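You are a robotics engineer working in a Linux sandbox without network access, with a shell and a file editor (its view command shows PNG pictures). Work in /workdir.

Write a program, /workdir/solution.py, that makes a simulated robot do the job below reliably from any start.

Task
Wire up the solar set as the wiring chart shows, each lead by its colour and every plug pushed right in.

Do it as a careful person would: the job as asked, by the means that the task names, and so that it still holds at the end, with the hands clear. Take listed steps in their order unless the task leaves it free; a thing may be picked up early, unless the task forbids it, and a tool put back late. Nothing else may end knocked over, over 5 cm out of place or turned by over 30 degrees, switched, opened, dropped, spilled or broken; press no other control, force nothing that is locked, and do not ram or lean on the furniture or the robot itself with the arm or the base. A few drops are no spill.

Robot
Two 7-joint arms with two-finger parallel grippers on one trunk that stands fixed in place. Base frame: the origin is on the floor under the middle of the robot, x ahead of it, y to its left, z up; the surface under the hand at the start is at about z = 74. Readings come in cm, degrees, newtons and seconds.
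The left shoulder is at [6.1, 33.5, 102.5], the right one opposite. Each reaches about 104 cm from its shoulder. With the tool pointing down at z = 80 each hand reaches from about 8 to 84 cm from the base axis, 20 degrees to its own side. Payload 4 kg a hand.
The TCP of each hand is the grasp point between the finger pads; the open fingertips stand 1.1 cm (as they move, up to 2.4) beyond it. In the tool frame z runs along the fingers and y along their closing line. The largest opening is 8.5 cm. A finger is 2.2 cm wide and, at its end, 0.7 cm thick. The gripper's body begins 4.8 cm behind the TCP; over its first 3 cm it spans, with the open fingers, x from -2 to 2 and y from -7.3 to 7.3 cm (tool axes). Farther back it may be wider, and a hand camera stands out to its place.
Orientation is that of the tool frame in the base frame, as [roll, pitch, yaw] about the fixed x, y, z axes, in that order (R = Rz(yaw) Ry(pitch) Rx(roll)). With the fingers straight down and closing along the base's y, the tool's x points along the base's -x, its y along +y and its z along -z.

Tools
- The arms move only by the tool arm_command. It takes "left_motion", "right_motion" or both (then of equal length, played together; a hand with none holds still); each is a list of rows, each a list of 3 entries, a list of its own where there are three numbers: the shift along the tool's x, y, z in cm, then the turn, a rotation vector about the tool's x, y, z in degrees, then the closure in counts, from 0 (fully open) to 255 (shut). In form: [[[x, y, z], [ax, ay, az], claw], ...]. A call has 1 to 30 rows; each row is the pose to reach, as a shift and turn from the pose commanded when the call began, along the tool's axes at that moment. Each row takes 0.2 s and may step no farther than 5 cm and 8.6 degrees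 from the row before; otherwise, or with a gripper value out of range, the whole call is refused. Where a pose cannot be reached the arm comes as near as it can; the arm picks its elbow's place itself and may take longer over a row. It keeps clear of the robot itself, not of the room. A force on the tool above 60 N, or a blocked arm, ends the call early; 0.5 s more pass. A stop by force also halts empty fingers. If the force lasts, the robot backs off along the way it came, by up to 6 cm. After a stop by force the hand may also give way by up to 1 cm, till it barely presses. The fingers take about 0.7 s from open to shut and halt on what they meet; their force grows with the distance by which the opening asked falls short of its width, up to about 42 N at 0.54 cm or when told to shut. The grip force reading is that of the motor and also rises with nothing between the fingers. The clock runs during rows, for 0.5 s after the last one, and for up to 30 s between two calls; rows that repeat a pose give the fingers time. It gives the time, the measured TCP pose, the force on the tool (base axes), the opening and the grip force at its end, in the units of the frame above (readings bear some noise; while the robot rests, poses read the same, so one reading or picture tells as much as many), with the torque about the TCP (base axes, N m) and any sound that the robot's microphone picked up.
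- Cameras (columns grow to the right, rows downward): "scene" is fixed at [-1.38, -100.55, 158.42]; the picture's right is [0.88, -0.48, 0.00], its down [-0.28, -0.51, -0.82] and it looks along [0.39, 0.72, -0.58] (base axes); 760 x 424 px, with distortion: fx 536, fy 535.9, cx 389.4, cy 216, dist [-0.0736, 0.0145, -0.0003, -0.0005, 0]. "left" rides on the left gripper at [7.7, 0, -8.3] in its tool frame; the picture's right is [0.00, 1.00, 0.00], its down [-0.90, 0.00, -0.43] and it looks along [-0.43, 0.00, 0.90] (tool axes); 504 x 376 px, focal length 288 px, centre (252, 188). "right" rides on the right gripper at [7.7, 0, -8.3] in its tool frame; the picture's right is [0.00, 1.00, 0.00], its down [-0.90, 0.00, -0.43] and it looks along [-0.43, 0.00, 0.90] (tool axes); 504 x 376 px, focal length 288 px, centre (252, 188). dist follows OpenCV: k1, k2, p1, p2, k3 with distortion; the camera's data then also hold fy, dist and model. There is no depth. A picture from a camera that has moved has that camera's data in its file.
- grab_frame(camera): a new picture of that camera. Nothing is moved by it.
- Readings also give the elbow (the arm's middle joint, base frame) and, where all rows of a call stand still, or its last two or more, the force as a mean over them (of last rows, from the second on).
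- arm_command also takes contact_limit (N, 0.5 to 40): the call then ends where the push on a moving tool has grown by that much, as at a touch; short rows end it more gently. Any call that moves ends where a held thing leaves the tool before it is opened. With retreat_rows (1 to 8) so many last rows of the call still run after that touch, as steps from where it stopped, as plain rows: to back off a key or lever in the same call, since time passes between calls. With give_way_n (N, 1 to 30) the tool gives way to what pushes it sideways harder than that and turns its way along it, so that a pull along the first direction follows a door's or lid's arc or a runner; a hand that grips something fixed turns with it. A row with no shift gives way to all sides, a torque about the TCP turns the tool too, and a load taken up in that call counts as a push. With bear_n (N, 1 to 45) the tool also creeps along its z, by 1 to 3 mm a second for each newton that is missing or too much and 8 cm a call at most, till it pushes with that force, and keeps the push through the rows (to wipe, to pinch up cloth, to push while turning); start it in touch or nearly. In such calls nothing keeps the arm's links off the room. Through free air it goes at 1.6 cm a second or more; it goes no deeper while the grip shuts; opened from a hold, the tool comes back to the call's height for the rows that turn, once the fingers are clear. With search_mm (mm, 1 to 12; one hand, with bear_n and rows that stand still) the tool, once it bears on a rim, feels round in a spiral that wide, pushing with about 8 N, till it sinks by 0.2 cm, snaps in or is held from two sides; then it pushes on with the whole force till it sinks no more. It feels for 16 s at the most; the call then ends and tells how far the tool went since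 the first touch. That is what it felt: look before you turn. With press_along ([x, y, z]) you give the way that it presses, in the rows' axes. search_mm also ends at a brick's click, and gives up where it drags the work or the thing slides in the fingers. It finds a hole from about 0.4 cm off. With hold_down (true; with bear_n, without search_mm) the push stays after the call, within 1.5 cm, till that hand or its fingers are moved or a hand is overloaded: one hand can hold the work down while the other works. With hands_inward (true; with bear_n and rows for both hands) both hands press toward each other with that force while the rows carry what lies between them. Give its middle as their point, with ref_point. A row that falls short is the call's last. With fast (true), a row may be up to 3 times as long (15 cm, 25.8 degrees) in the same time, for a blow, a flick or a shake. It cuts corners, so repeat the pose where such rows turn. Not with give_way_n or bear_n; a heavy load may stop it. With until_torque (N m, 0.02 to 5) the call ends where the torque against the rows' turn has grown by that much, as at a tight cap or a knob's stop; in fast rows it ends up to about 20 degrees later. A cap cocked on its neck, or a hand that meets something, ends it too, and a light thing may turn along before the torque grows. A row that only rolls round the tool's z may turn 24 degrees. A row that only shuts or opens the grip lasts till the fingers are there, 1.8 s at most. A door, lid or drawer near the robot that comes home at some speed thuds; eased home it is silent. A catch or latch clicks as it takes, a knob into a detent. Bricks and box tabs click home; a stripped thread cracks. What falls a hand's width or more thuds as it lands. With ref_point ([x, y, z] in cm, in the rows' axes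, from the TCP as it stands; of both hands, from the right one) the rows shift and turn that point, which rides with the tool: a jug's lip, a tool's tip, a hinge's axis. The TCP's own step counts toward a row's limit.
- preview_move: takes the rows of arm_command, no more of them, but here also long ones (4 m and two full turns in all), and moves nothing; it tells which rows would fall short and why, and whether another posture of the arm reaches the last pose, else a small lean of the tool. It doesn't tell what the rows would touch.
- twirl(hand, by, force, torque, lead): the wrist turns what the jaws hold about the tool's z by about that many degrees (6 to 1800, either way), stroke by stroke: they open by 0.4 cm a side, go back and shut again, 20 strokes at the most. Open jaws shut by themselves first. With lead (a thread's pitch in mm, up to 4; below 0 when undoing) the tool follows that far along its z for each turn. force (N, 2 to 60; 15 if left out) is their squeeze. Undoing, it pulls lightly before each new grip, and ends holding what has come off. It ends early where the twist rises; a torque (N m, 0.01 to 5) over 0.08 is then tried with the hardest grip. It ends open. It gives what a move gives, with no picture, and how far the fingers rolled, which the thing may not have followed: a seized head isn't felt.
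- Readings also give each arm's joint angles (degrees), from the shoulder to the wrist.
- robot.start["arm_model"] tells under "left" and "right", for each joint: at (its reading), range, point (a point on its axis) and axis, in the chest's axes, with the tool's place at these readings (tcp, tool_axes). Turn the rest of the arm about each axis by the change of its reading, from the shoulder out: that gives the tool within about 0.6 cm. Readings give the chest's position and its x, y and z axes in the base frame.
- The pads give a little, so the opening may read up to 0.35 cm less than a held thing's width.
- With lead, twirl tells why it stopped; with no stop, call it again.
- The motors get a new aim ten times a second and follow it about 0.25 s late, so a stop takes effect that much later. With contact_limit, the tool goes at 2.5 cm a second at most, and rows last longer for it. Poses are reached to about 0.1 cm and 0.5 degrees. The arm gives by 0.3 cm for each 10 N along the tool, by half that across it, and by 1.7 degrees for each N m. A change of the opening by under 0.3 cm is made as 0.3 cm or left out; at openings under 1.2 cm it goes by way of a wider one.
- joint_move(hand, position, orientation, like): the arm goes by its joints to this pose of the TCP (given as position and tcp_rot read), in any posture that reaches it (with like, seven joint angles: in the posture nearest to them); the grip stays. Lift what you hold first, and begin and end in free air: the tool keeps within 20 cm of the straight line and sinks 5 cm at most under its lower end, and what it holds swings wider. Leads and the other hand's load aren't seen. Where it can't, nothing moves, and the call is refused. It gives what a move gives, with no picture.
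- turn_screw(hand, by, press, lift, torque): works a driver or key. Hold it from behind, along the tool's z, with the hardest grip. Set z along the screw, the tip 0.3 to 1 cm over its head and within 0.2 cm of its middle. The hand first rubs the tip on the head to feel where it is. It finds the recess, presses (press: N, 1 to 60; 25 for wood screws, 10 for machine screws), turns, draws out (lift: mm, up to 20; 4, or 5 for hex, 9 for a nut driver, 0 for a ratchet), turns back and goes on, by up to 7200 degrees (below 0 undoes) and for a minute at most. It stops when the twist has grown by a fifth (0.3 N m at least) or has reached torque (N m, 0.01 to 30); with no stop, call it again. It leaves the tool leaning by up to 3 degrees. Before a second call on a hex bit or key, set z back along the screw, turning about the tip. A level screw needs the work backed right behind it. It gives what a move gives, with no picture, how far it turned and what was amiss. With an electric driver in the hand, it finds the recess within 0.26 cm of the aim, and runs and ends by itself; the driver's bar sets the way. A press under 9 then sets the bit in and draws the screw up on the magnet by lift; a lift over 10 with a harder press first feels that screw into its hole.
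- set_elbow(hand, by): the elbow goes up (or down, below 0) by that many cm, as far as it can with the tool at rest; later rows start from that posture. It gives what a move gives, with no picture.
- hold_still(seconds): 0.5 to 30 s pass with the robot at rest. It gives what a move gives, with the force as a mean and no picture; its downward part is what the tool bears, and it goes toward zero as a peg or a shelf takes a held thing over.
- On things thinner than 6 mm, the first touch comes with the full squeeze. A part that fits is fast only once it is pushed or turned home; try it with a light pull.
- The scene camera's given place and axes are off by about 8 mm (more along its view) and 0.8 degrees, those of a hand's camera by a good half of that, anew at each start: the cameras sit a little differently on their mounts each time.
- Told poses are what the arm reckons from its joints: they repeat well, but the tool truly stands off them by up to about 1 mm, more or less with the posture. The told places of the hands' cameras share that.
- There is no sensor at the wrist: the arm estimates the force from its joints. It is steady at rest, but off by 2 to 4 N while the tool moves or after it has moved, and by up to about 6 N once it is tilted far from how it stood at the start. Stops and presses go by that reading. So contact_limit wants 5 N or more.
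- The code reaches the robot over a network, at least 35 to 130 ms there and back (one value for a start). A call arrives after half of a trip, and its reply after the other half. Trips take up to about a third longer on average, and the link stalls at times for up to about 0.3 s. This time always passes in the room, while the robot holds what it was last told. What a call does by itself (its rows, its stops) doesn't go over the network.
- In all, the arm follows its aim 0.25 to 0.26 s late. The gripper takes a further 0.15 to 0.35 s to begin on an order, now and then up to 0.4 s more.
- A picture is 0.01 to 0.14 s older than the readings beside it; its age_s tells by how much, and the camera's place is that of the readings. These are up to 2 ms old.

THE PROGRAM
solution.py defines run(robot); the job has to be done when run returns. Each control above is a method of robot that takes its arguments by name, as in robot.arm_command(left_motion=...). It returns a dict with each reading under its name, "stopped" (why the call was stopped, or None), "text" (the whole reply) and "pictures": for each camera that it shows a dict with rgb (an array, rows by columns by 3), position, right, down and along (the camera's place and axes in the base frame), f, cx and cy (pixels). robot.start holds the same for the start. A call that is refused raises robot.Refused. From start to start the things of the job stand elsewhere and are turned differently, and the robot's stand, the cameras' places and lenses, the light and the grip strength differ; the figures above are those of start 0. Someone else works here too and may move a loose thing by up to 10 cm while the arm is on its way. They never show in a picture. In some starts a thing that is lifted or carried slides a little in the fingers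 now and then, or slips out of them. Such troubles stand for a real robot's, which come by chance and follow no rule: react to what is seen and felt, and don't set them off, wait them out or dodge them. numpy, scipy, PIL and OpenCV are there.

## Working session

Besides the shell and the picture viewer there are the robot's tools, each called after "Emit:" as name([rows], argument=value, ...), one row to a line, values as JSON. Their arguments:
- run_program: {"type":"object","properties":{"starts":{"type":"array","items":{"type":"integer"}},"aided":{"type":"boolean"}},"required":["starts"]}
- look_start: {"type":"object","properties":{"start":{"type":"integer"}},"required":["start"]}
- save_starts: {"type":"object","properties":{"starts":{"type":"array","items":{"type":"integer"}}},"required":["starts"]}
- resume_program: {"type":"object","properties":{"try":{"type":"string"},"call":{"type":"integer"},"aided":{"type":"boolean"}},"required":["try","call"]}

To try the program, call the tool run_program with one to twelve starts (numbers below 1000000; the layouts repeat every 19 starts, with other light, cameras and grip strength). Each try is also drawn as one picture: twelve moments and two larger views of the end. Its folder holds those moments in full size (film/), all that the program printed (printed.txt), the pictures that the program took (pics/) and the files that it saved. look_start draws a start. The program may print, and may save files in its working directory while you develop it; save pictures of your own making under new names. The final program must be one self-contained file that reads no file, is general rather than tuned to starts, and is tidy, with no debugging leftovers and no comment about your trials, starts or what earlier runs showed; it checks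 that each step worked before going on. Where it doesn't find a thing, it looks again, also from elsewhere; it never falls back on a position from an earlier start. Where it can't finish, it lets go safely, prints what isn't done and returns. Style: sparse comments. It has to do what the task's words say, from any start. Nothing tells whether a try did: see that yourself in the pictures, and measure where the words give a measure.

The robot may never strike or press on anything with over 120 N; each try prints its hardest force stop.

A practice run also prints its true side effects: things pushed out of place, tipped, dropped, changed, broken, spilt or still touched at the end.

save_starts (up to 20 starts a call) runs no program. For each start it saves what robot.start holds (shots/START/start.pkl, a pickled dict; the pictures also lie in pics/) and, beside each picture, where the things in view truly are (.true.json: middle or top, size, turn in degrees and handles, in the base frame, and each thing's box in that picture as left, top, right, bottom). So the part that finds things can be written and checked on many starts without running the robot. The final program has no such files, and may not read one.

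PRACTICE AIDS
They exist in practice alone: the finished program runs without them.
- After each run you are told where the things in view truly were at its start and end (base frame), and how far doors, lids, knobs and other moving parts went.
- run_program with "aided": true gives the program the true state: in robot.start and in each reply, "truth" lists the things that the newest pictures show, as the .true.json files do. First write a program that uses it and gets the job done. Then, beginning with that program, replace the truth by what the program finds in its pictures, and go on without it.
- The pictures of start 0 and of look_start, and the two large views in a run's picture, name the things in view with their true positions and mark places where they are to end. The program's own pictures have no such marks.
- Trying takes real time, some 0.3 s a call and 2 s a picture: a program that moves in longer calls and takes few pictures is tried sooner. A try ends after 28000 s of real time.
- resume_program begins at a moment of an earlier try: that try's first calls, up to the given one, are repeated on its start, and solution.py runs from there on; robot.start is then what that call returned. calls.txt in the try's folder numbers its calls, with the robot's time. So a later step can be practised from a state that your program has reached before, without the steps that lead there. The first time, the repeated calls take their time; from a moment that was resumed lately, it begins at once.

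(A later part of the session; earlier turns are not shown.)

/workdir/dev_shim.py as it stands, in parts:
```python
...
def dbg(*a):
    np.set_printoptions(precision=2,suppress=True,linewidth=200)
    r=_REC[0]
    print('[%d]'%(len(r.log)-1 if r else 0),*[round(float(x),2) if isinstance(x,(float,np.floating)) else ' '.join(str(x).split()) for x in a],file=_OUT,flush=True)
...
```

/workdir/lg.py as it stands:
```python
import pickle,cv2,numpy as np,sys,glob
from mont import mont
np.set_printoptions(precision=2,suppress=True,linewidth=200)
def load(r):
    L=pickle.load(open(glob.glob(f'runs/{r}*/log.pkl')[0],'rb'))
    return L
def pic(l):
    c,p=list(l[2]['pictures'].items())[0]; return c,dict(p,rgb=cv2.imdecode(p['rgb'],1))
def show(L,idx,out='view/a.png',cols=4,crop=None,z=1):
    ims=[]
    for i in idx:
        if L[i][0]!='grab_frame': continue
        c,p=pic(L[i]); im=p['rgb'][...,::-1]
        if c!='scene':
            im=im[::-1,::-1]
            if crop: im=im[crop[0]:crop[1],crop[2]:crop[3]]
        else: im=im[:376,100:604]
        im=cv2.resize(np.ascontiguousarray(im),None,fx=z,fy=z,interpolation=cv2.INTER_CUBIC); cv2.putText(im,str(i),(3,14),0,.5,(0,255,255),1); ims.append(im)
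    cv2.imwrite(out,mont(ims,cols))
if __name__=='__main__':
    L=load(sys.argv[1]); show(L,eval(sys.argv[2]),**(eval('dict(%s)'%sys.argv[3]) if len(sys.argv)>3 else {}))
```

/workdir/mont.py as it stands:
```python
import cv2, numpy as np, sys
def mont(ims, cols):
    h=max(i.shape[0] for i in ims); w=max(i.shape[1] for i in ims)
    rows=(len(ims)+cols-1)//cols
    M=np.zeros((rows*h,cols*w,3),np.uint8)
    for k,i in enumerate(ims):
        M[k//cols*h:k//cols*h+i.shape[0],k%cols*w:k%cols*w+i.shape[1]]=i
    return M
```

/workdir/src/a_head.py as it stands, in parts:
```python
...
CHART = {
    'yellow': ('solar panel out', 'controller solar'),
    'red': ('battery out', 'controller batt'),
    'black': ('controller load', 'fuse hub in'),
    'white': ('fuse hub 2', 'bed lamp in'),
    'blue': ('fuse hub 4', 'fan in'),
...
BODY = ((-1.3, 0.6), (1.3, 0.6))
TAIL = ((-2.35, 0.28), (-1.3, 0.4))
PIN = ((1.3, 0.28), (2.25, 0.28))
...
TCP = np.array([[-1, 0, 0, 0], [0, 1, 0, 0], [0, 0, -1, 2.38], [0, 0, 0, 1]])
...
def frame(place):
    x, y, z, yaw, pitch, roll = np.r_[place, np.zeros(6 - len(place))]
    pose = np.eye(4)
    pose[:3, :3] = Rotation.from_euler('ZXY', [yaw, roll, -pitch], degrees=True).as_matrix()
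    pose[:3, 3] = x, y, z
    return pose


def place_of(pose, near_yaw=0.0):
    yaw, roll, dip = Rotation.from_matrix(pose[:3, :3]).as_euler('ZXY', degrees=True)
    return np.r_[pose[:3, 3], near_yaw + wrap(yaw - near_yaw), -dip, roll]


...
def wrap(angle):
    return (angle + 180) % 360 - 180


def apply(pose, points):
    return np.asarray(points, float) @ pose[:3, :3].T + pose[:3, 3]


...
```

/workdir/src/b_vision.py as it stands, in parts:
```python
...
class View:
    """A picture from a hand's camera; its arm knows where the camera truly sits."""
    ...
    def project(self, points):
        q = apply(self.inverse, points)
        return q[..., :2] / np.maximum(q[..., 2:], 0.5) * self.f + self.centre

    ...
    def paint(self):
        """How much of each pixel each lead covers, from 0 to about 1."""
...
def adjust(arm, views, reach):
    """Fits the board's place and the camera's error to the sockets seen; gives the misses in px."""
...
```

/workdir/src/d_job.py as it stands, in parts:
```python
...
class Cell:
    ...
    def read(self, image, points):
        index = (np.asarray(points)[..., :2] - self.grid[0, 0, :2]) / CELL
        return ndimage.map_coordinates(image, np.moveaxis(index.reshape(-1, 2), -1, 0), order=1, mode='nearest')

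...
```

```bash
cd /workdir && cat > sm.py <<'EOF'
import sys,glob,re,collections
for f in sorted(glob.glob(f'runs/{sys.argv[1]}*/dbg.txt'),key=lambda f:int(re.search(r'start(\d+)',f)[1])):
    out=[];pend=''
    L=open(f).read().split('\n')
    for i,l in enumerate(L):
        m=re.match(r'\[(\d+)\] (\w+) ?(.*)',l)
        if not m: continue
        n,k,r=m.groups()
        if k=='find':
            c=r.split()[0][:3].upper()
            if c!=pend: out.append('| '+c); pend=c
        if k=='plan' and r.endswith('None'): out.append('move')
        if k=='push' and not re.match(r'\[\d+\] push',L[i+1]): out.append(('ok%s'%r.split()[0] if 'True' in r else 'NOSNAP@%s(%s)'%(n,r.split('[')[1].split()[0])))
        if k in('TROUBLE','STOPPED','REFUSED'): out.append('!%s@%s'%('_'.join(r.replace('the ','').split()[-3:]) if k=='TROUBLE' else k+':'+r[:40],n))
    o=[]
    for x in out:
        if o and x[0]=='!' and o[-1].split('@')[0]==x.split('@')[0]: o[-1]+='+'
        else: o.append(x)
    print(f.split('/')[1],' '.join(o))
EOF
python3 sm.py 010; grep -h cannot runs/010_start*/dbg.txt | sed 's/.*fall short//' | sed 's/short by [0-9.]* cm and [0-9.]* degrees.*//; s/row [0-9, ]*//g' | cut -c1-70| sort | uniq -c | sort -rn | head -8; grep -h calibrated runs/010_start*/dbg.txt | cut -c1-150; head -12 runs/010_start3/dbg.txt | cut -c1-220
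```

```text
010_start0 | YEL ok19 ok25 | ORA ok19 ok19 | BLA !can_be_taken@187+++ | RED ok19 ok19 | GRE ok19 ok25 | WHI !can_be_taken@359+++ | BLU ok25 ok25
010_start1 | YEL ok25 ok19 | ORA ok19 ok25 | BLA !can_be_taken@166+++ | RED !can_be_taken@199+++ | GRE ok19 ok19 | WHI !can_be_taken@348+++ | BLU ok19 ok19
010_start2 | YEL ok19 NOSNAP@69(-0.91) !missed_its_socket@74 ok19 | ORA ok25 ok19 | BLA !can_be_taken@199+++ | RED !can_be_taken@251+++ | GRE ok19 ok25 | WHI ok19 move move move | BLU ok19 !can_be_taken@493++
010_start3 | YEL !can_be_taken@37+++ | ORA !can_be_taken@81+++ | BLA !can_be_taken@125+++ | RED !can_be_taken@169+++ | GRE !can_be_taken@209+++ | WHI !can_be_taken@253+++ | BLU !can_be_taken@293+++
010_start4 | YEL ok19 ok19 | ORA !can_be_taken@109 ok19 NOSNAP@173(-0.59) | BLA !can_be_taken@191+++ | RED !can_be_taken@249+++ | GRE ok19 ok19 | WHI !can_be_taken@388+++ | BLU move ok19 ok19
010_start5 | YEL ok25 ok37 | ORA !can_be_taken@86++ ok19 | BLA !can_be_taken@174++ !where_it_was@208 | RED !can_be_taken@222+++ | GRE ok25 !can_be_taken@292 !fingers_missed_plug@308+ | WHI !can_be_taken@337+++ | BLU ok19 NOSNAP@444(-0.34)
010_start6 | YEL !can_be_taken@37+++ | ORA !can_be_taken@111+++ | BLA !can_be_taken@160+++ | RED !can_be_taken@191+++ | GRE !can_be_taken@255+++ | WHI ok25 ok19 | BLU !can_be_taken@376+++
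010_start7 | YEL !can_be_taken@37+++ | ORA !can_be_taken@111 ok25 ok19 | BLA !can_be_taken@170+++ | RED ok19 ok19 | GRE ok19 NOSNAP@283(-0.47) | WHI ok19 move move move | BLU ok19 ok19
    428 : (: joint 6 at its end (1 is at the shoulder); 
    216 : (: joint 5, 7 at its end (1 is at the shoulder); 
     24 : (: joint 4, 6 at its end (1 is at the shoulder); 
     22 : (: joint 4 at its end (1 is at the shoulder); 
     21 : (: joint 1, 7 at its end (1 is at the shoulder); 
      8 : (: joint 4, 7 at its end (1 is at the shoulder); 
      5 : (: joint 4, 6 at its end (1 is at the shoulder); short by 1.8 cm and
      4 : (: joint 4, 6 at its end (1 is at the shoulder); short by 1.6 cm and
[24] calibrated left 7 7 92 [0.09 0.24 0.76] [61.84 31.13 74.01 0.06] [ 0.19 0.01 0.57 -0.11 0.4 0.33 -0.06]
[104] calibrated right 7 7 110 [0.09 0.18 0.35] [61.88 30.95 73.98 -0.02] [-0.3 0.2 1.36 0.21 -0.36 -0.08 0.01]
[24] calibrated left 7 7 84 [0.06 0.2 0.43] [71.91 30.89 74.02 -0.09] [-0.41 -0.61 0.17 0.1 -0.16 0.26 0.01]
[98] calibrated right 7 7 108 [0.11 0.18 0.31] [71.89 30.85 74.02 -0.08] [ 0.19 0.17 0.05 0.05 0.31 -0.29 -0.06]
[24] calibrated left 7 7 94 [0.09 0.24 0.31] [67. 25.96 74.14 0.01] [ 0.09 0.16 -0.62 0.68 0.39 -0.05 -0.1 ]
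[125] calibrated right 7 7 114 [0.12 0.28 0.69] [66.88 25.96 73.99 0.03] [ 0.46 0.33 -0.58 0.18 0.01 -0.72 0.1 ]
[26] calibrated right 7 7 114 [0.12 0.32 0.67] [ 86.86 -21.77 74.01 -44.99] [-0.28 0.36 -0.35 0.22 -0.01 0.09 0.05]
[24] calibrated left 7 7 82 [0.09 0.25 0.69] [71.85 30.8 73.91 -0.05] [ 0.18 -0.28 0.68 0.8 -0.11 0.18 0.14]
[101] calibrated right 7 7 106 [0.1 0.21 0.56] [71.9 30.91 73.99 -0.06] [ 0.29 0.44 0.59 0.12 0.31 0.45 -0.01]
[24] calibrated left 7 7 92 [0.13 0.24 0.41] [71.87 36.18 74.04 0.12] [ 0.24 -0.23 0.36 -0.06 0.46 -0.16 -0.07]
[125] calibrated right 7 7 84 [0.13 0.82 2.73] [71.78 36.28 73.41 0.04] [ 0.16 -0.41 0.32 -0.03 0.13 -0.11 -0.01]
[24] calibrated left 7 7 104 [0.07 0.19 0.37] [71.76 46.08 73.94 0.1 ] [ 0.39 0.19 -0.56 0.1 -0.1 -0.31 0.07]
[103] calibrated right 7 7 102 [0.07 0.17 0.4 ] [71.91 46.04 74.05 -0.04] [ 0.19 0.24 -0.08 0.05 -0.5 -0.31 0. ]
[24] calibrated left 7 7 84 [0.14 0.23 0.4 ] [66.93 35.89 74.06 -0.03] [ 0.19 0.11 0.66 0.3 -0.04 -0.38 -0.01]
[103] calibrated right 7 7 106 [0.1 0.18 0.41] [66.86 35.94 74.16 -0. ] [ 0.3 0.27 -0.98 -0.11 -0.27 0.17 -0.18]
[0] board 8.25 [ 87.43 -22. 0. -46. ]
[26] calibrated right 7 7 114 [0.12 0.32 0.67] [ 86.86 -21.77 74.01 -44.99] [-0.28 0.36 -0.35 0.22 -0.01 0.09 0.05]
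[29] find yellow -18.1 [-7.4 -2.1 78.8 0.85] [ -4.8 -9.8 -101.5 0.63] [-3.8 -5.6 77. 0.61]
[30] cannot right [ -7. -2. -281. 0.] [-23. -42.2] [ -2. -20. 0. 0.] controller solar fall short: row 4, 5, 6, 7, 8, 9 (row 4: joint 5, 7 at its end (1 is at the shoulder); short by 1.9 cm and 23.0 degrees; another post
[31] cannot right [ -7. -2. -281. 0.] [-23. -46.2] [ -2. -20. 0. 0.] controller solar fall short: row 4, 5, 6, 7, 8, 9 (row 4: joint 5, 7 at its end (1 is at the shoulder); short by 1.9 cm and 23.0 degrees; another post
[32] cannot right [ -7. -2. -281. 0.] [-23. -42.26] [ -2. -20. 0. -12.] controller solar fall short: row 4, 5, 6, 7, 8, 9 (row 4: joint 5, 7 at its end (1 is at the shoulder); short by 1.9 cm and 23.0 degrees; another po
[33] cannot right [ -7. -2. -281. 0.] [-23. -46.26] [ -2. -20. 0. -12.] controller solar fall short: row 4, 5, 6, 7, 8, 9 (row 4: joint 5, 7 at its end (1 is at the shoulder); short by 1.9 cm and 23.0 degrees; another po
[34] cannot right [ -7. -2. -281. 0.] [-23. -46.14] [ -2. -20. 0. 12.] controller solar fall short: row 4, 5, 6, 7, 8, 9 (row 4: joint 5, 7 at its end (1 is at the shoulder); short by 1.9 cm and 23.0 degrees; another pos
[35] cannot right [ -7. -2. -281. 0.] [-23. -42.14] [ -2. -20. 0. 12.] controller solar fall short: row 4, 5, 6, 7, 8, 9 (row 4: joint 5, 7 at its end (1 is at the shoulder); short by 1.9 cm and 23.0 degrees; another pos
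[36] cannot right [ -7. -2. -281. 0.] [-23. -46.07] [ -2. -20. 0. 24.] controller solar fall short: row 4, 5, 6, 7, 8, 9 (row 4: joint 5, 7 at its end (1 is at the shoulder); short by 1.9 cm and 23.0 degrees; another pos
[37] cannot right [ -7. -2. -281. 0.] [-23. -42.07] [ -2. -20. 0. 24.] controller solar fall short: row 4, 5, 6, 7, 8, 9 (row 4: joint 5, 7 at its end (1 is at the shoulder); short by 1.9 cm and 23.0 degrees; another pos
[37] TROUBLE no yellow plug can be taken
```

```bash
cd /workdir && cat > t_ik.py <<'EOF'
from lg import *
exec(open('src/a_head.py').read())
rows={'left':[],'right':[]}
for k in range(8):
    L=load(f'010_start{k}'); st=L[0][2]
    for name,kw,r in L[1:]:
        if name!='arm_command' or 'refused' in r: continue
        side='left' if 'left_motion' in kw else 'right'; sg=1 if side=='left' else -1
        S=np.array(st['chest position'])+st['arm_model'][side]['point'][1]
        P=frame(r[side+'_position']); P[:3,:3]=Rotation.from_euler('xyz',r[side+'_tcp_rot'],degrees=True).as_matrix(); P=P@np.linalg.inv(TCP)
        W=apply(P,[0,0,33.3]); E=np.array(r[side+'_elbow']); q=np.array(r[side+'_joint angles'])
        D=W-S; Ln=np.linalg.norm(D); D/=Ln; sd=np.cross([0,0,1],D); sd/=np.linalg.norm(sd); up=np.cross(D,sd)
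        phi=np.degrees(np.arctan2(sg*(E-S)@sd,(E-S)@up))
        F=(W-E)/np.linalg.norm(W-E); f=P[:3,:3].T@F
        j6=np.degrees(np.arccos(-f[2])); j7=wrap(180+sg*np.degrees(np.arctan2(f[1],f[0])))
        rows[side].append([Ln,np.linalg.norm(E-S),np.linalg.norm(W-E),phi,j6-q[5],wrap(j7-q[6]),*q,E[2]])
for s,r in rows.items():
    r=np.array(r); print(s,len(r)); print('L u f phi dj6 dj7 q1..q7 elbowz'); print(np.percentile(r,[0,2,25,50,75,98,100],axis=0).round(0))
    for lo,hi in ((-175,-165),(-165,-120),(-120,120),(120,165),(165,176)):
        m=(r[:,12]>=lo)&(r[:,12]<hi)
        if m.any(): print(lo,hi,m.sum(),np.percentile(r[m,3],[0,10,50,90,100]).round())
EOF
python3 t_ik.py; grep -h cannot runs/010_start[0-7]/dbg.txt | grep -v "joint 6 at" | awk 'NR%22==1' | cut -c1-190
```

```text
left 436
L u f phi dj6 dj7 q1..q7 elbowz
[[  31.   42.   31.  -51.   -1. -177. -118.  -26. -118.   33.  -72.  -25. -147.  114.]
 [  38.   42.   31.  -50.   -1.   -6.  -24.   -8.  -64.   42.  -72.    8. -132.  117.]
 [  50.   42.   31.  -11.   -0.   -2.   11.   39.  -17.   70.   -8.   39.   74.  128.]
 [  56.   42.   31.   -1.    0.   -1.   26.   46.    6.   81.    6.   50.  127.  132.]
 [  61.   42.   31.   13.    1.   -1.   40.   54.   19.   97.   25.   70.  157.  135.]
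 [  69.   43.   32.   47.    1.   -0.   65.   70.   60.  120.   59.   89.  167.  144.]
 [  71.   43.   32.   51.   49.    1.   88.   74.   73.  136.  128.   95.  174.  144.]]
-165 -120 21 [-51. -51. -50. -24. -20.]
-120 120 171 [-46. -24. -10.  29.  44.]
120 165 228 [-35.  -7.   2.  45.  51.]
165 176 16 [-7. -6. -3.  2.  2.]
right 976
L u f phi dj6 dj7 q1..q7 elbowz
[[  28.   42.   31.  -91.   -1. -177. -174.  -82. -152.   12. -174.  -94. -175.  107.]
 [  39.   42.   31.  -49.   -1.   -2. -116.  -30. -102.   45. -152.  -68. -163.  118.]
 [  50.   42.   31.  -12.   -1.   -1.  -17.   38.  -47.   73.  -35.   43. -132.  128.]
 [  56.   42.   31.    5.   -0.   -1.    3.   46.   -8.   83.   -5.   55.  -52.  132.]
 [  59.   42.   31.   29.    1.   -1.   26.   53.   17.   95.   36.   72.  117.  135.]
 [  68.   43.   32.   55.  136.  179.   51.   66.   62.  118.   76.   95.  159.  144.]
 [  73.   43.   32.   58.  189.  179.   65.   72.   86.  137.  128.  118.  176.  144.]]
-175 -165 9 [-51. -14.  -4.  -1.   0.]
-165 -120 279 [-69. -39.  -8.   2.  21.]
-120 120 465 [-91. -22.   9.  46.  58.]
120 165 214 [-26.   3.  34.  52.  58.]
165 176 7 [-19. -19. -16. -15. -14.]
[487] cannot right [-16. -84. -61. 0.] None [ -2. -56. -360. 24.] fuse hub 4 fall short: row 1, 2 (row 1: joint 1, 7 at its end (1 is at the shoulder); short by 1.3 cm and 1.0 degrees; anoth
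[31] cannot right [ -7. -2. -281. 0.] [-23. -46.2] [ -2. -20. 0. 0.] controller solar fall short: row 4, 5, 6, 7, 8, 9 (row 4: joint 5, 7 at its end (1 is at the shoulder); short by 1.9 cm a
[59] cannot right [ -7. -2. -281. 0.] [-23. -42.07] [ -2. -20. 0. 24.] controller solar fall short: row 4, 5, 6, 7, 8, 9 (row 4: joint 5, 7 at its end (1 is at the shoulder); short by 1.9 cm
[90] cannot right [ -9. -37. -269. 0.] [-15. -92.5] [ -2. -70. -360. 0.] door lamp in fall short: row 4, 5, 6, 7, 8 (row 4: joint 5, 7 at its end (1 is at the shoulder); short by 1.3 cm and 
[121] cannot right [ -7. -59. -269. -3.] [-23. -55.8] [ -2. -42. 0. 0.] fuse hub in fall short: row 5, 6, 7, 8 (row 5: joint 5, 7 at its end (1 is at the shoulder); short by 2.1 cm and 31.0 
[152] cannot right [ -7. -59. -269. -3.] [-23. -45.8] [ -2. -28. 0. 0.] controller load fall short: row 5, 6, 7, 8 (row 5: joint 5, 7 at its end (1 is at the shoulder); short by 2.2 cm and 3
[180] cannot right [ -17. -37. -256. 0.] [-21. -49.94] [ -2. -24. 0. 12.] controller batt fall short: row 4, 5, 6, 7, 8 (row 4: joint 5, 7 at its end (1 is at the shoulder); short by 0.9 cm 
[207] cannot right [ -15. -57. -267. 0.] [-23. -92.5] [ -2. -78. -360. 0.] tap pump in fall short: row 5, 6, 7 (row 5: joint 5, 7 at its end (1 is at the shoulder); short by 2.6 cm and 34.0 
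[238] cannot right [ -15. -57. -266. 0.] [-21. -92.5] [ -2. -78. -360. 0.] tap pump in fall short: row 5, 6, 7 (row 5: joint 5, 7 at its end (1 is at the shoulder); short by 2.6 cm and 35.0 
[267] cannot right [ -20. -25. -242. 0.] [-21. -57.] [ -2. -35. 0. 0.] bed lamp in fall short: row 4, 5, 6, 7, 8 (row 4: joint 5, 7 at its end (1 is at the shoulder); short by 1.2 cm and 17.
[293] cannot right [ -20. -10. -272. 0.] [-21. -84.37] [ -2. -62. -360. 24.] fan in fall short: row 4, 5, 6, 7, 8 (row 4: joint 5, 7 at its end (1 is at the shoulder); short by 2.5 cm and 41
[324] cannot right [ -16. -10. -272. 0.] [-21. -84.37] [ -2. -62. -360. 24.] fan in fall short: row 4, 5, 6, 7, 8 (row 4: joint 5, 7 at its end (1 is at the shoulder); short by 2.4 cm and 40
[387] cannot right [ -26. -9. -273. 0.] [-12. -44.5] [ -2. -62. 0. 0.] fan in fall short: row 4, 5, 6, 7, 8, 9, 10 (row 4: joint 4 at its end (1 is at the shoulder); short by 2.2 cm and 14.0
[202] cannot right [ -17. -36. -249. 0.] [-15. -45.87] [ -2. -24. 0. 24.] controller batt fall short: row 4, 5, 6, 7, 8, 9, 10, 11, 12, 13, 14, 15 (row 4: joint 4, 6 at its end (1 is at the 
```

```bash
cd /workdir && cat > t_post.py <<'EOF'
from lg import *
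exec(open('src/a_head.py').read())
for f in sorted(glob.glob(f'runs/{sys.argv[1]}*/log.pkl')):
    L=pickle.load(open(f,'rb')); last={}
    for i,(name,kw,r) in enumerate(L):
        if name not in('arm_command','joint_move') or 'refused' in r: continue
        side=kw.get('hand') or ('left' if 'left_motion' in kw else 'right'); q=np.array(r[side+'_joint angles'])
        state=(abs(q[4])>110, abs(q[2])>110)
        if state!=last.get(side,(False,False)):
            print(f.split('/')[1],i,side,q.round(),np.round(r[side+'_position']),np.round(r[side+'_tcp_rot']))
        last[side]=state
EOF
python3 t_post.py 010 | cut -c1-150 | awk '!($4 ~ /^\[-1[01]/ && 0)' | head -50
```

```text
010_start0 2 right [-105.   26. -117.  101.   23.   91.  121.] [ 30. -42. 110.] [-180.   -0.  135.]
010_start0 83 right [-26.  38. -72.  83.  45.  76. 132.] [ 56. -22. 103.] [180.  12. 179.]
010_start0 144 right [-108.   25. -118.  102.   22.   90.  124.] [ 30. -42. 110.] [180.   0. 135.]
010_start0 151 right [-61.  33. -78.  96.  32.  78. 128.] [ 44. -41. 101.] [180.   0. 150.]
010_start1 2 right [-111.   22. -117.  102.   20.   89.  128.] [ 30. -42. 110.] [-180.   -0.  135.]
010_start1 78 right [-16.  47. -63.  62.  48.  83. 142.] [ 66. -23. 103.] [-180.   12.  178.]
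010_start1 88 right [-24.  51. -65. 129. 128.  67.  56.] [ 60. -23.  90.] [180.  52. 178.]
010_start1 91 right [-48.  41. -66. 110.  82.  38. 115.] [ 63. -37.  94.] [-180.   35.  178.]
010_start1 477 right [-116.   20. -118.  102.   18.   88.  131.] [ 30. -42. 110.] [-180.    0.  135.]
010_start2 2 right [-112.   23. -118.  102.   20.   89.  127.] [ 30. -42. 110.] [180.   0. 135.]
010_start2 105 right [-18.  42. -66.  73.  46.  79. 137.] [ 61. -21. 103.] [-180.   12. -180.]
010_start2 115 right [-19.  49. -66. 136. 126.  71.  49.] [ 55. -21.  90.] [-180.   52. -180.]
010_start2 118 right [-49.  34. -64. 117.  81.  31. 111.] [ 58. -35.  94.] [180.  35. 180.]
010_start2 475 right [-126.  -40. -124.   75.  -28.   79.   77.] [ 53. -11.  98.] [177.   4.  78.]
010_start3 18 right [   7.   18.   18.  126. -123.  -40. -121.] [ 40. -57.  94.] [180.  40.  96.]
010_start3 328 right [-115.   20. -118.  102. -162.  -88.  -50.] [ 30. -42. 110.] [-180.    0.  135.]
010_start4 2 right [-108.   25. -117.  102.   22.   90.  123.] [ 30. -42. 110.] [-180.   -0.  135.]
010_start4 81 right [-14.  49. -66.  60.  51.  85. 141.] [ 67. -22. 103.] [180.  12. 179.]
010_start4 91 right [-24.  55. -69. 127. 127.  70.  60.] [ 61. -22.  90.] [-180.   52.  179.]
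010_start4 94 right [-47.  44. -69. 108.  83.  41. 115.] [ 64. -36.  94.] [-180.   35.  179.]
010_start6 14 left [-21.  48. -62. 130. 128.  64.  52.] [59. 23. 90.] [-180.   52. -179.]
010_start6 17 left [-46.  38. -63. 111.  79.  34. 116.] [62. 37. 94.] [ 180.   35. -179.]
010_start6 81 left [-104.   28. -118.  102.   24.   92.  119.] [ 30.  42. 110.] [ 180.   -0. -135.]
010_start6 324 left [  8.  48. -39.  94.  44.  62.  32.] [49. 14. 82.] [180.  12. -96.]
010_start6 381 left [-118.   18. -118.  102.   16.   87.  134.] [ 30.  42. 110.] [-180.   -0. -135.]
010_start7 2 right [-105.   27. -118.  102.   24.   91.  120.] [ 30. -42. 110.] [180.   0. 135.]
010_start7 83 right [-20.  43. -69.  73.  48.  80. 135.] [ 61. -21. 103.] [-180.   12. -180.]
010_start7 93 right [-19.  49. -66. 136. 126.  72.  49.] [ 55. -21.  90.] [180.  52. 180.]
010_start7 96 right [-49.  34. -65. 118.  82.  31. 110.] [ 58. -35.  94.] [180.  35. 180.]
```

```bash
cd /workdir && g(){ awk -v a=$2 -v b=$3 '{n=substr($1,2)+0} n>=a&&n<=b' runs/$1/dbg.txt | grep -v cannot | cut -c1-125; echo; }; g 010_start2 50 75; g 010_start4 155 175; g 010_start7 265 285; g 010_start5 55 75;  g 010_start6 25 31; grep -m2 cannot runs/010_start[67]/dbg.txt | cut -c1-230
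python3 - <<'EOF'
from lg import *
ims=[]
for r,idx in (('010_start2',range(54,75)),('010_start4',range(157,178)),('010_start7',range(268,288))):
    L=load(r); G=[i for i in idx if L[i][0]=='grab_frame'][:7]
    show(L,G,out='view/c.png',cols=7,crop=(0,260,132,372),z=1.25); ims.append(cv2.imread('view/c.png'))
    for i in G[1:]: print(r,i,[(x['name'][:3],x['centre'],x.get('tilt_deg',x.get('tilt'))) for x in L[i][2]['truth'] if x['name']=={'2':'yellow','4':'orange','7':'green'}[r[-1]]+' plug'])
cv2.imwrite('view/a.png',mont(ims,1))
EOF
```

```text
[52] find yellow -18.7 [-16.8 -9.4 74.5 0.87] [ -5.2 -20.8 11.3 0.59] [ -8.4 -21.5 -165.5 0.58]
[55] plan 47.31 left [-17. -10. 75. 0.] None [-2. 0. 0. 0.] solar panel out
[56] hover [-16.78 -9.18 0.6 73.65 -0. 0. ] 0.24 0.87
[60] gripped 1.19 34.2 [-0.39 0.05 -0.19 0.01 12.3 0.29] [-1. 0.6 2.9]
[62] carried 1.19 [-0.3 -0.3 -0.3] 69.9
[68] push 7 [-0.94 0.11 0. -0.05 -0.7 0.29] [-14.7 3.1 1.1] False 1.15
[69] push 13 [-0.91 0.1 -0.01 0.09 -0.6 0. ] [-15.7 2. -1.9] False 1.15
[74] TROUBLE the plug missed its socket

[155] plan 10.92 right [-14. -83. -30. 0.] None [ -2. -45. 0. 0.] fuse hub 1
[156] hover [-13.11 -82.97 0.6 -29.5 -0. 0. ] 0.26 0.89
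[159] gripped 1.21 44.2 [-0.39 0.02 -0.33 0.09 11.9 0.1 ] [ 1. -1.1 0.7]
[161] carried 1.21 [ 1.3 -0.7 0.1] 189.4
[168] push 7 [-0.58 -0.05 0.19 0.36 -0. 0. ] [-7.5 -1.31 0.7 ] False 1.21
[169] push 13 [-0.57 -0.06 0.18 0.42 0.1 -0.2 ] [-16.1 -2.22 1.7 ] False 1.21
[170] push 19 [-0.57 -0.03 0.2 0.06 -0.4 0. ] [-27.1 -3.53 3.2 ] False 1.21
[171] push 25 [-0.58 -0.04 0.19 0.3 -0.2 -0.29] [-29.6 -2.43 3. ] False 1.21
[172] push 31 [-0.58 -0.06 0.2 0.56 -0.5 -0.49] [-30. -0.73 0.9 ] False 1.21
[173] push 37 [-0.59 -0.06 0.2 0.47 -0.7 -0.49] [-30.6 0.97 -0.3 ] False 1.21

[266] plan 49.38 right [-15. -83. -21. 0.] None [ -2. -52. 0. 0.] fuse hub 3
[267] hover [-14.64 -83.26 0.6 -21.63 -0. 0. ] 0.25 0.89
[270] gripped 1.15 36.6 [-0.38 0.25 -0.25 0.11 12. 0.39] [1.1 1.9 3.1]
[272] carried 1.15 [ 0.2 0. -0.3] 312.5
[278] push 7 [-0.64 0.09 0.07 0.22 0.1 0.1 ] [-8.5 -1.1 0.3] False 1.15
[279] push 13 [-0.64 0.09 0.09 0.3 -0.4 -0. ] [-15.3 -2.6 1.1] False 1.15
[280] push 19 [-0.65 0.08 0.09 0.42 -0.3 0.1 ] [-24.1 -3.4 -0.3] False 1.15
[281] push 25 [-0.65 0.08 0.09 0.28 -0.3 -0.1 ] [-28. -3.5 1.1] False 1.15
[282] push 31 [-0.64 0.07 0.09 0.78 -0.4 -0.1 ] [-31.8 -2.8 -0.5] False 1.15
[283] push 37 [-0.47 0.07 0.1 0.84 -0.4 0.2 ] [-35.2 -1.4 -2.8] False 1.15

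[55] find yellow -10.45 [-12.7 -32.9 -34. 0.82]
[60] plan 67.94 left [-13. -33. 326. 0.] None [ -2. -0. 360. -12.] solar panel out
[61] hover [-12.65 -32.74 0.6 -35.22 -0. 0. ] 0.15 0.79
[65] gripped 1.19 42.8 [-0.32 -0. -0.3 -0.2 12.2 0. ] [-0.8 -1.7 1.3]
[67] carried 1.15 [-0.2 -2.1 0.3] 85.6
[74] push 7 [-0.53 -0. 0.1 0.22 -0.13 -0.04] [-7.4 -1.18 1.7 ] False 1.15
[75] push 13 [-0.36 -0.06 0.06 0.62 -0.23 -0.14] [-14.21 -2.67 0.2 ] False 1.15

[27] find yellow -13.75 [-8.9 -9. 77.1 0.87] [ -4.9 -10.4 77.5 0.85] [ -10.4 -14.9 -104.1 0.6]

runs/010_start6/dbg.txt:[30] cannot left [-9. -9. 77. 0.] [-18. 18.] [ -2. 0. 360. 0.] solar panel out all short: row 5, 6, 7, 8, 9, 10, 11 (row 5: joint 6 at its end (1 is at the shoulder); short by 2.7 cm and 24.0 degrees; anoth
runs/010_start6/dbg.txt:[31] cannot left [-9. -9. 77. 0.] [-18. 14.] [ -2. 0. 360. 0.] solar panel out all short: row 5, 6, 7, 8, 9, 10, 11 (row 5: joint 6 at its end (1 is at the shoulder); short by 2.3 cm and 23.0 degrees; anoth
runs/010_start7/dbg.txt:[30] cannot left [-15. -11. 99. 0.] [-18. 17.94] [ -2. -0. 360. -12.] solar panel out all short: row 4, 5, 6, 7, 8, 9, 10 (row 4: joint 6 at its end (1 is at the shoulder); short by 0.8 cm and 7.0 degrees; 
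runs/010_start7/dbg.txt:[31] cannot left [-15. -11. 99. 0.] [-18. 13.94] [ -2. -0. 360. -12.] solar panel out all short: row 4, 5, 6, 7, 8, 9, 10 (row 4: joint 6 at its end (1 is at the shoulder); short by 0.7 cm and 7.0 degrees; 
010_start2 59 [('yel', [65.6, 5.8, 79.1], 88), ('yel', [50.1, 16.6, 74.6], 90)]
010_start2 61 [('yel', [65.6, 5.8, 79.1], 88), ('yel', [50.3, 17.2, 74.6], 89)]
010_start2 63 [('yel', [65.6, 5.8, 79.0], 89), ('yel', [53.8, 25.8, 81.7], 88)]
010_start2 65 [('yel', [65.6, 5.8, 79.0], 89), ('yel', [60.0, 25.8, 80.0], 88)]
010_start2 67 [('yel', [65.6, 5.8, 79.0], 89), ('yel', [64.3, 25.8, 79.0], 88)]
010_start4 160 []
010_start4 162 []
010_start4 164 []
010_start4 167 []
010_start4 177 []
010_start7 271 []
010_start7 273 []
010_start7 275 []
010_start7 277 []
010_start7 287 []
```

View /workdir/view/a.png

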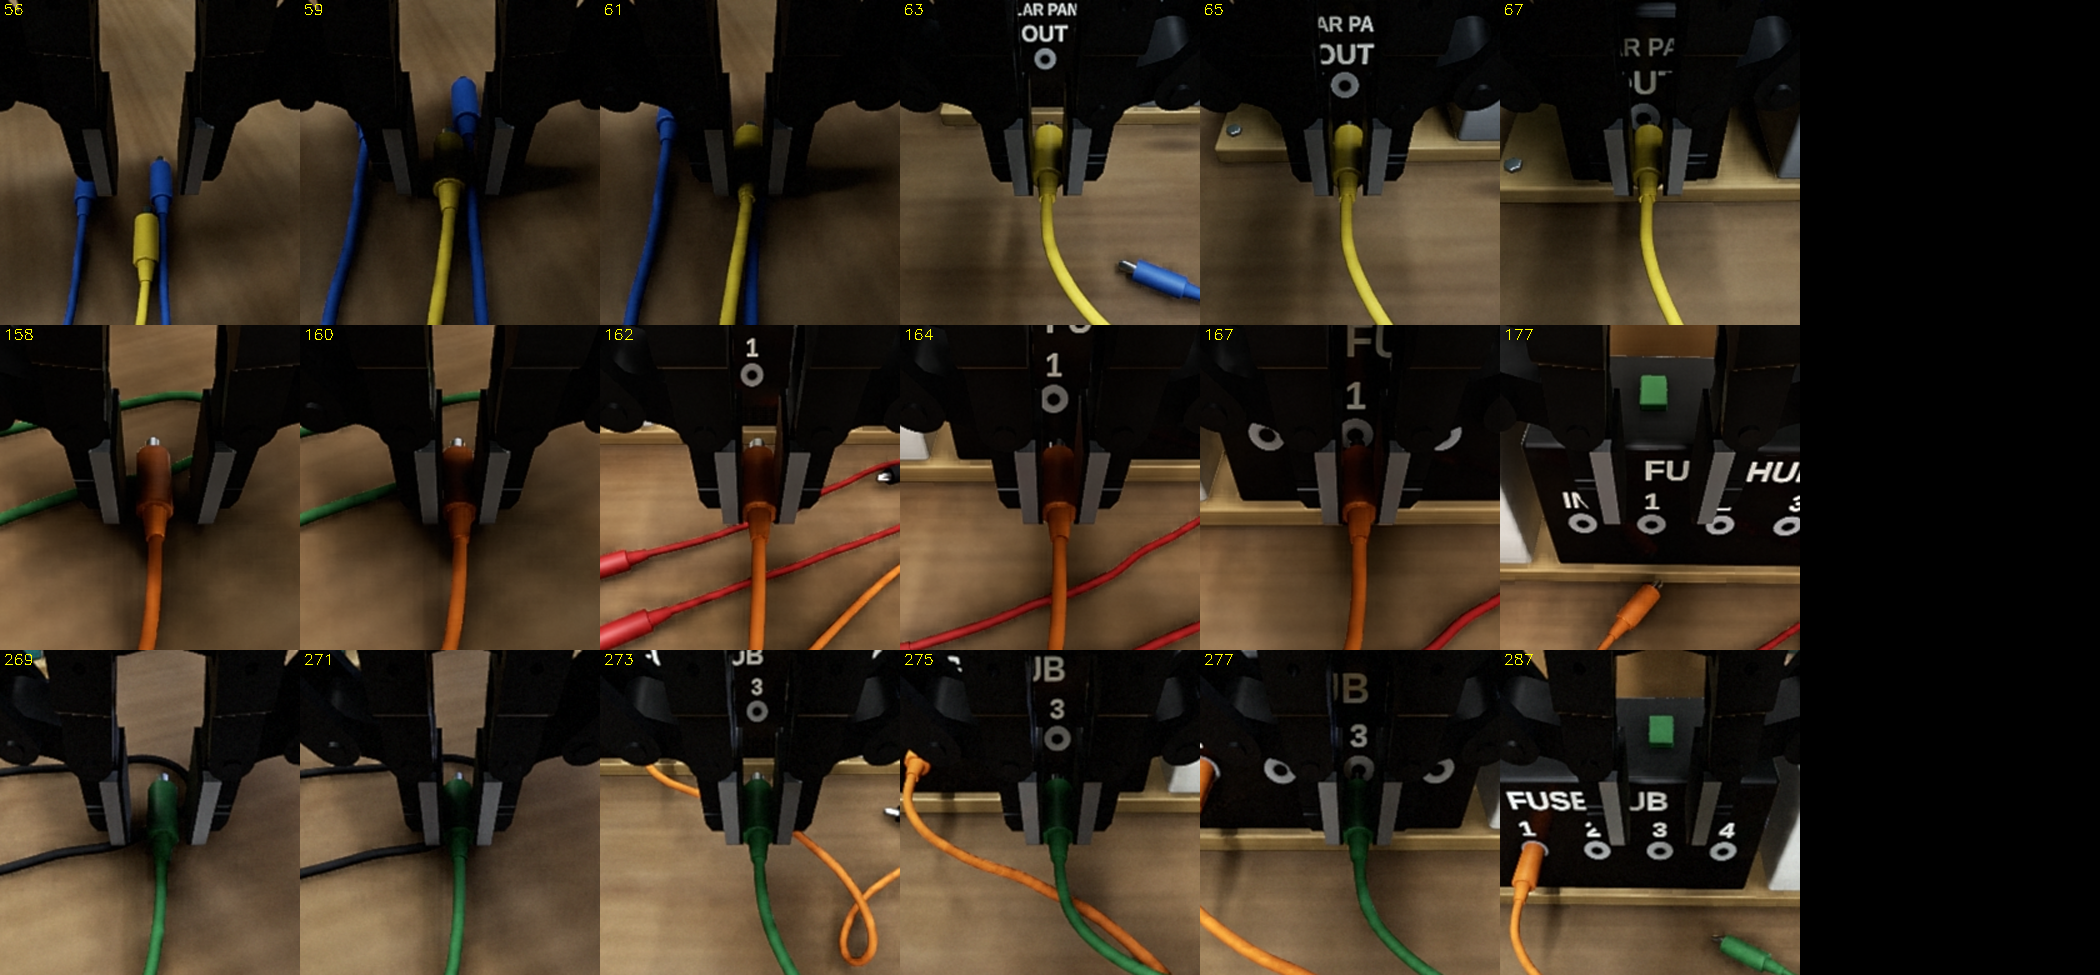

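```bash
cd /workdir && cat > rp.py <<'EOF'
from lg import *
import re,time
DRY=1
exec(''.join(open(f'src/{n}.py').read() for n in ('a_head','b_vision','c_arm','d_job')))
def dbg(*a): print(*[round(float(x),2) if isinstance(x,(float,np.floating)) else x for x in a])
BGR={'yellow':(0,255,255),'red':(0,0,255),'blue':(255,80,0),'orange':(0,140,255),'green':(0,200,0),'white':(255,255,255),'black':(160,0,160)}
def labels(v):
    P=v.paint(); S=np.array([P[c] for c in CHART]); k=S.argmax(0); m=np.minimum(S.max(0),1)
    im=(np.array([BGR[c] for c in CHART])[k]*m[...,None]).astype(np.uint8); im[v.free==0]=(60,60,60)
    return im
class O: pass
def nums(s): return [np.array(x.split(),float) for x in re.findall(r'\[([-\d.e+ ]+)\]',s)]
class Replay:
    def __init__(s,r):
        s.L=load(r); s.name=r; s.dbg=[]
        for l in open(glob.glob(f'runs/{r}*/dbg.txt')[0]):
            m=re.match(r'\[(\d+)\] (\w+) ?(.*)',l)
            if m: s.dbg.append((int(m[1]),m[2],m[3]))
        st=dict(s.L[0][2]); st['pictures']={c:dict(p,rgb=cv2.imdecode(p['rgb'],1)) for c,p in st['pictures'].items()}
        ro=O(); ro.start=st; s.cell=Cell(ro); s.arms={a.side:a for a in s.cell.arms}
        s.coarse=frame(nums([r for i,k,r in s.dbg if k=='board'][0])[0]+[0,0,74,0])
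        for a in s.cell.arms:
            a.board=s.coarse; View(a,st['pictures'][a.side]).paint()
        for i,k,r in s.dbg:
            if k=='calibrated':
                a=s.arms[r.split()[0]]; n=nums(r); a.board=frame(n[1]); a.camera_error=n[2]
    def view(s,i):
        c,p=pic(s.L[i]); j=i
        while 'left_opening' not in s.L[j][2]: j-=1
        s.cell.reply=s.L[j][2]; return View(s.arms[c],p)
    def grabs(s,a,b): return [i for i in range(a,min(b,len(s.L))) if s.L[i][0]=='grab_frame']
    def colour(s,i): return [r.split()[0] for j,k,r in s.dbg if k=='find' and j<=i][-1]
    def truth(s,i,colour,arm):
        return [(apply(np.linalg.inv(arm.board),x['centre']),x.get('tilt_deg',x.get('tilt'))) for x in s.L[i][2].get('truth',[]) if x['name']==colour+' plug']
def outline(v,pose,im,col=(255,255,0),parts=None):
    t=np.radians(np.arange(0,360,15))
    for part in parts or (BODY,TAIL,PIN):
        pts=np.concatenate([np.c_[np.full(24,x),r*np.cos(t),r*np.sin(t)] for x,r in part])
        cv2.polylines(im,[cv2.convexHull((v.project(apply(pose,pts))*16).astype(np.int32))],True,col,1,cv2.LINE_AA,4)
EOF
cat > t_cal.py <<'EOF'
from rp import *
for r in sys.argv[1:]:
    R=Replay(r)
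    for i,k,t in R.dbg:
        if k!='calibrated': continue
        a=R.arms[t.split()[0]]; G=R.grabs(0,i+1)[-int(t.split()[1]):]
        a.board=R.coarse; a.camera_error=np.zeros(7); V=[R.view(g) for g in G]; out=[]
        for reach in (1.3,0.8,0.4):
            used,m=adjust(a,V,reach); out.append('%d %.2f %.2f z%.2f'%(len(m),np.percentile(m,85),m.max(),a.board[2,3]))
        dbg(r,a.side,' | '.join(out),place_of(a.board)[:4],a.camera_error)
EOF
python3 t_cal.py 010_start5 010_start2 010_start7
```

```text
010_start5 left 94 0.25 0.48 z74.05 | 92 0.23 0.40 z74.04 | 92 0.24 0.41 z74.04 [71.87 36.18 74.04  0.12] [ 0.24 -0.23  0.36 -0.06  0.46 -0.16 -0.07]
010_start5 right 84 0.68 2.17 z73.63 | 84 0.69 2.30 z73.60 | 84 0.82 2.73 z73.41 [71.78 36.28 73.41  0.04] [ 0.16 -0.41  0.32 -0.03  0.13 -0.11 -0.01]
010_start2 left 80 0.23 0.35 z74.12 | 94 0.23 0.31 z74.14 | 94 0.24 0.31 z74.14 [67.   25.96 74.14  0.01] [ 0.09  0.15 -0.62  0.68  0.39 -0.05 -0.1 ]
010_start2 right 104 0.23 0.53 z73.96 | 114 0.28 0.63 z73.98 | 114 0.27 0.69 z73.99 [66.88 25.96 73.99  0.03] [ 0.46  0.33 -0.58  0.18  0.01 -0.72  0.1 ]
010_start7 left 84 0.24 0.37 z74.06 | 84 0.23 0.38 z74.06 | 84 0.23 0.40 z74.06 [66.93 35.89 74.06 -0.03] [ 0.19  0.11  0.66  0.3  -0.04 -0.38 -0.01]
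010_start7 right 96 0.20 0.37 z74.14 | 106 0.19 0.40 z74.14 | 106 0.18 0.41 z74.16 [66.86 35.94 74.16 -0.  ] [ 0.3   0.27 -0.98 -0.11 -0.27  0.17 -0.18]
```

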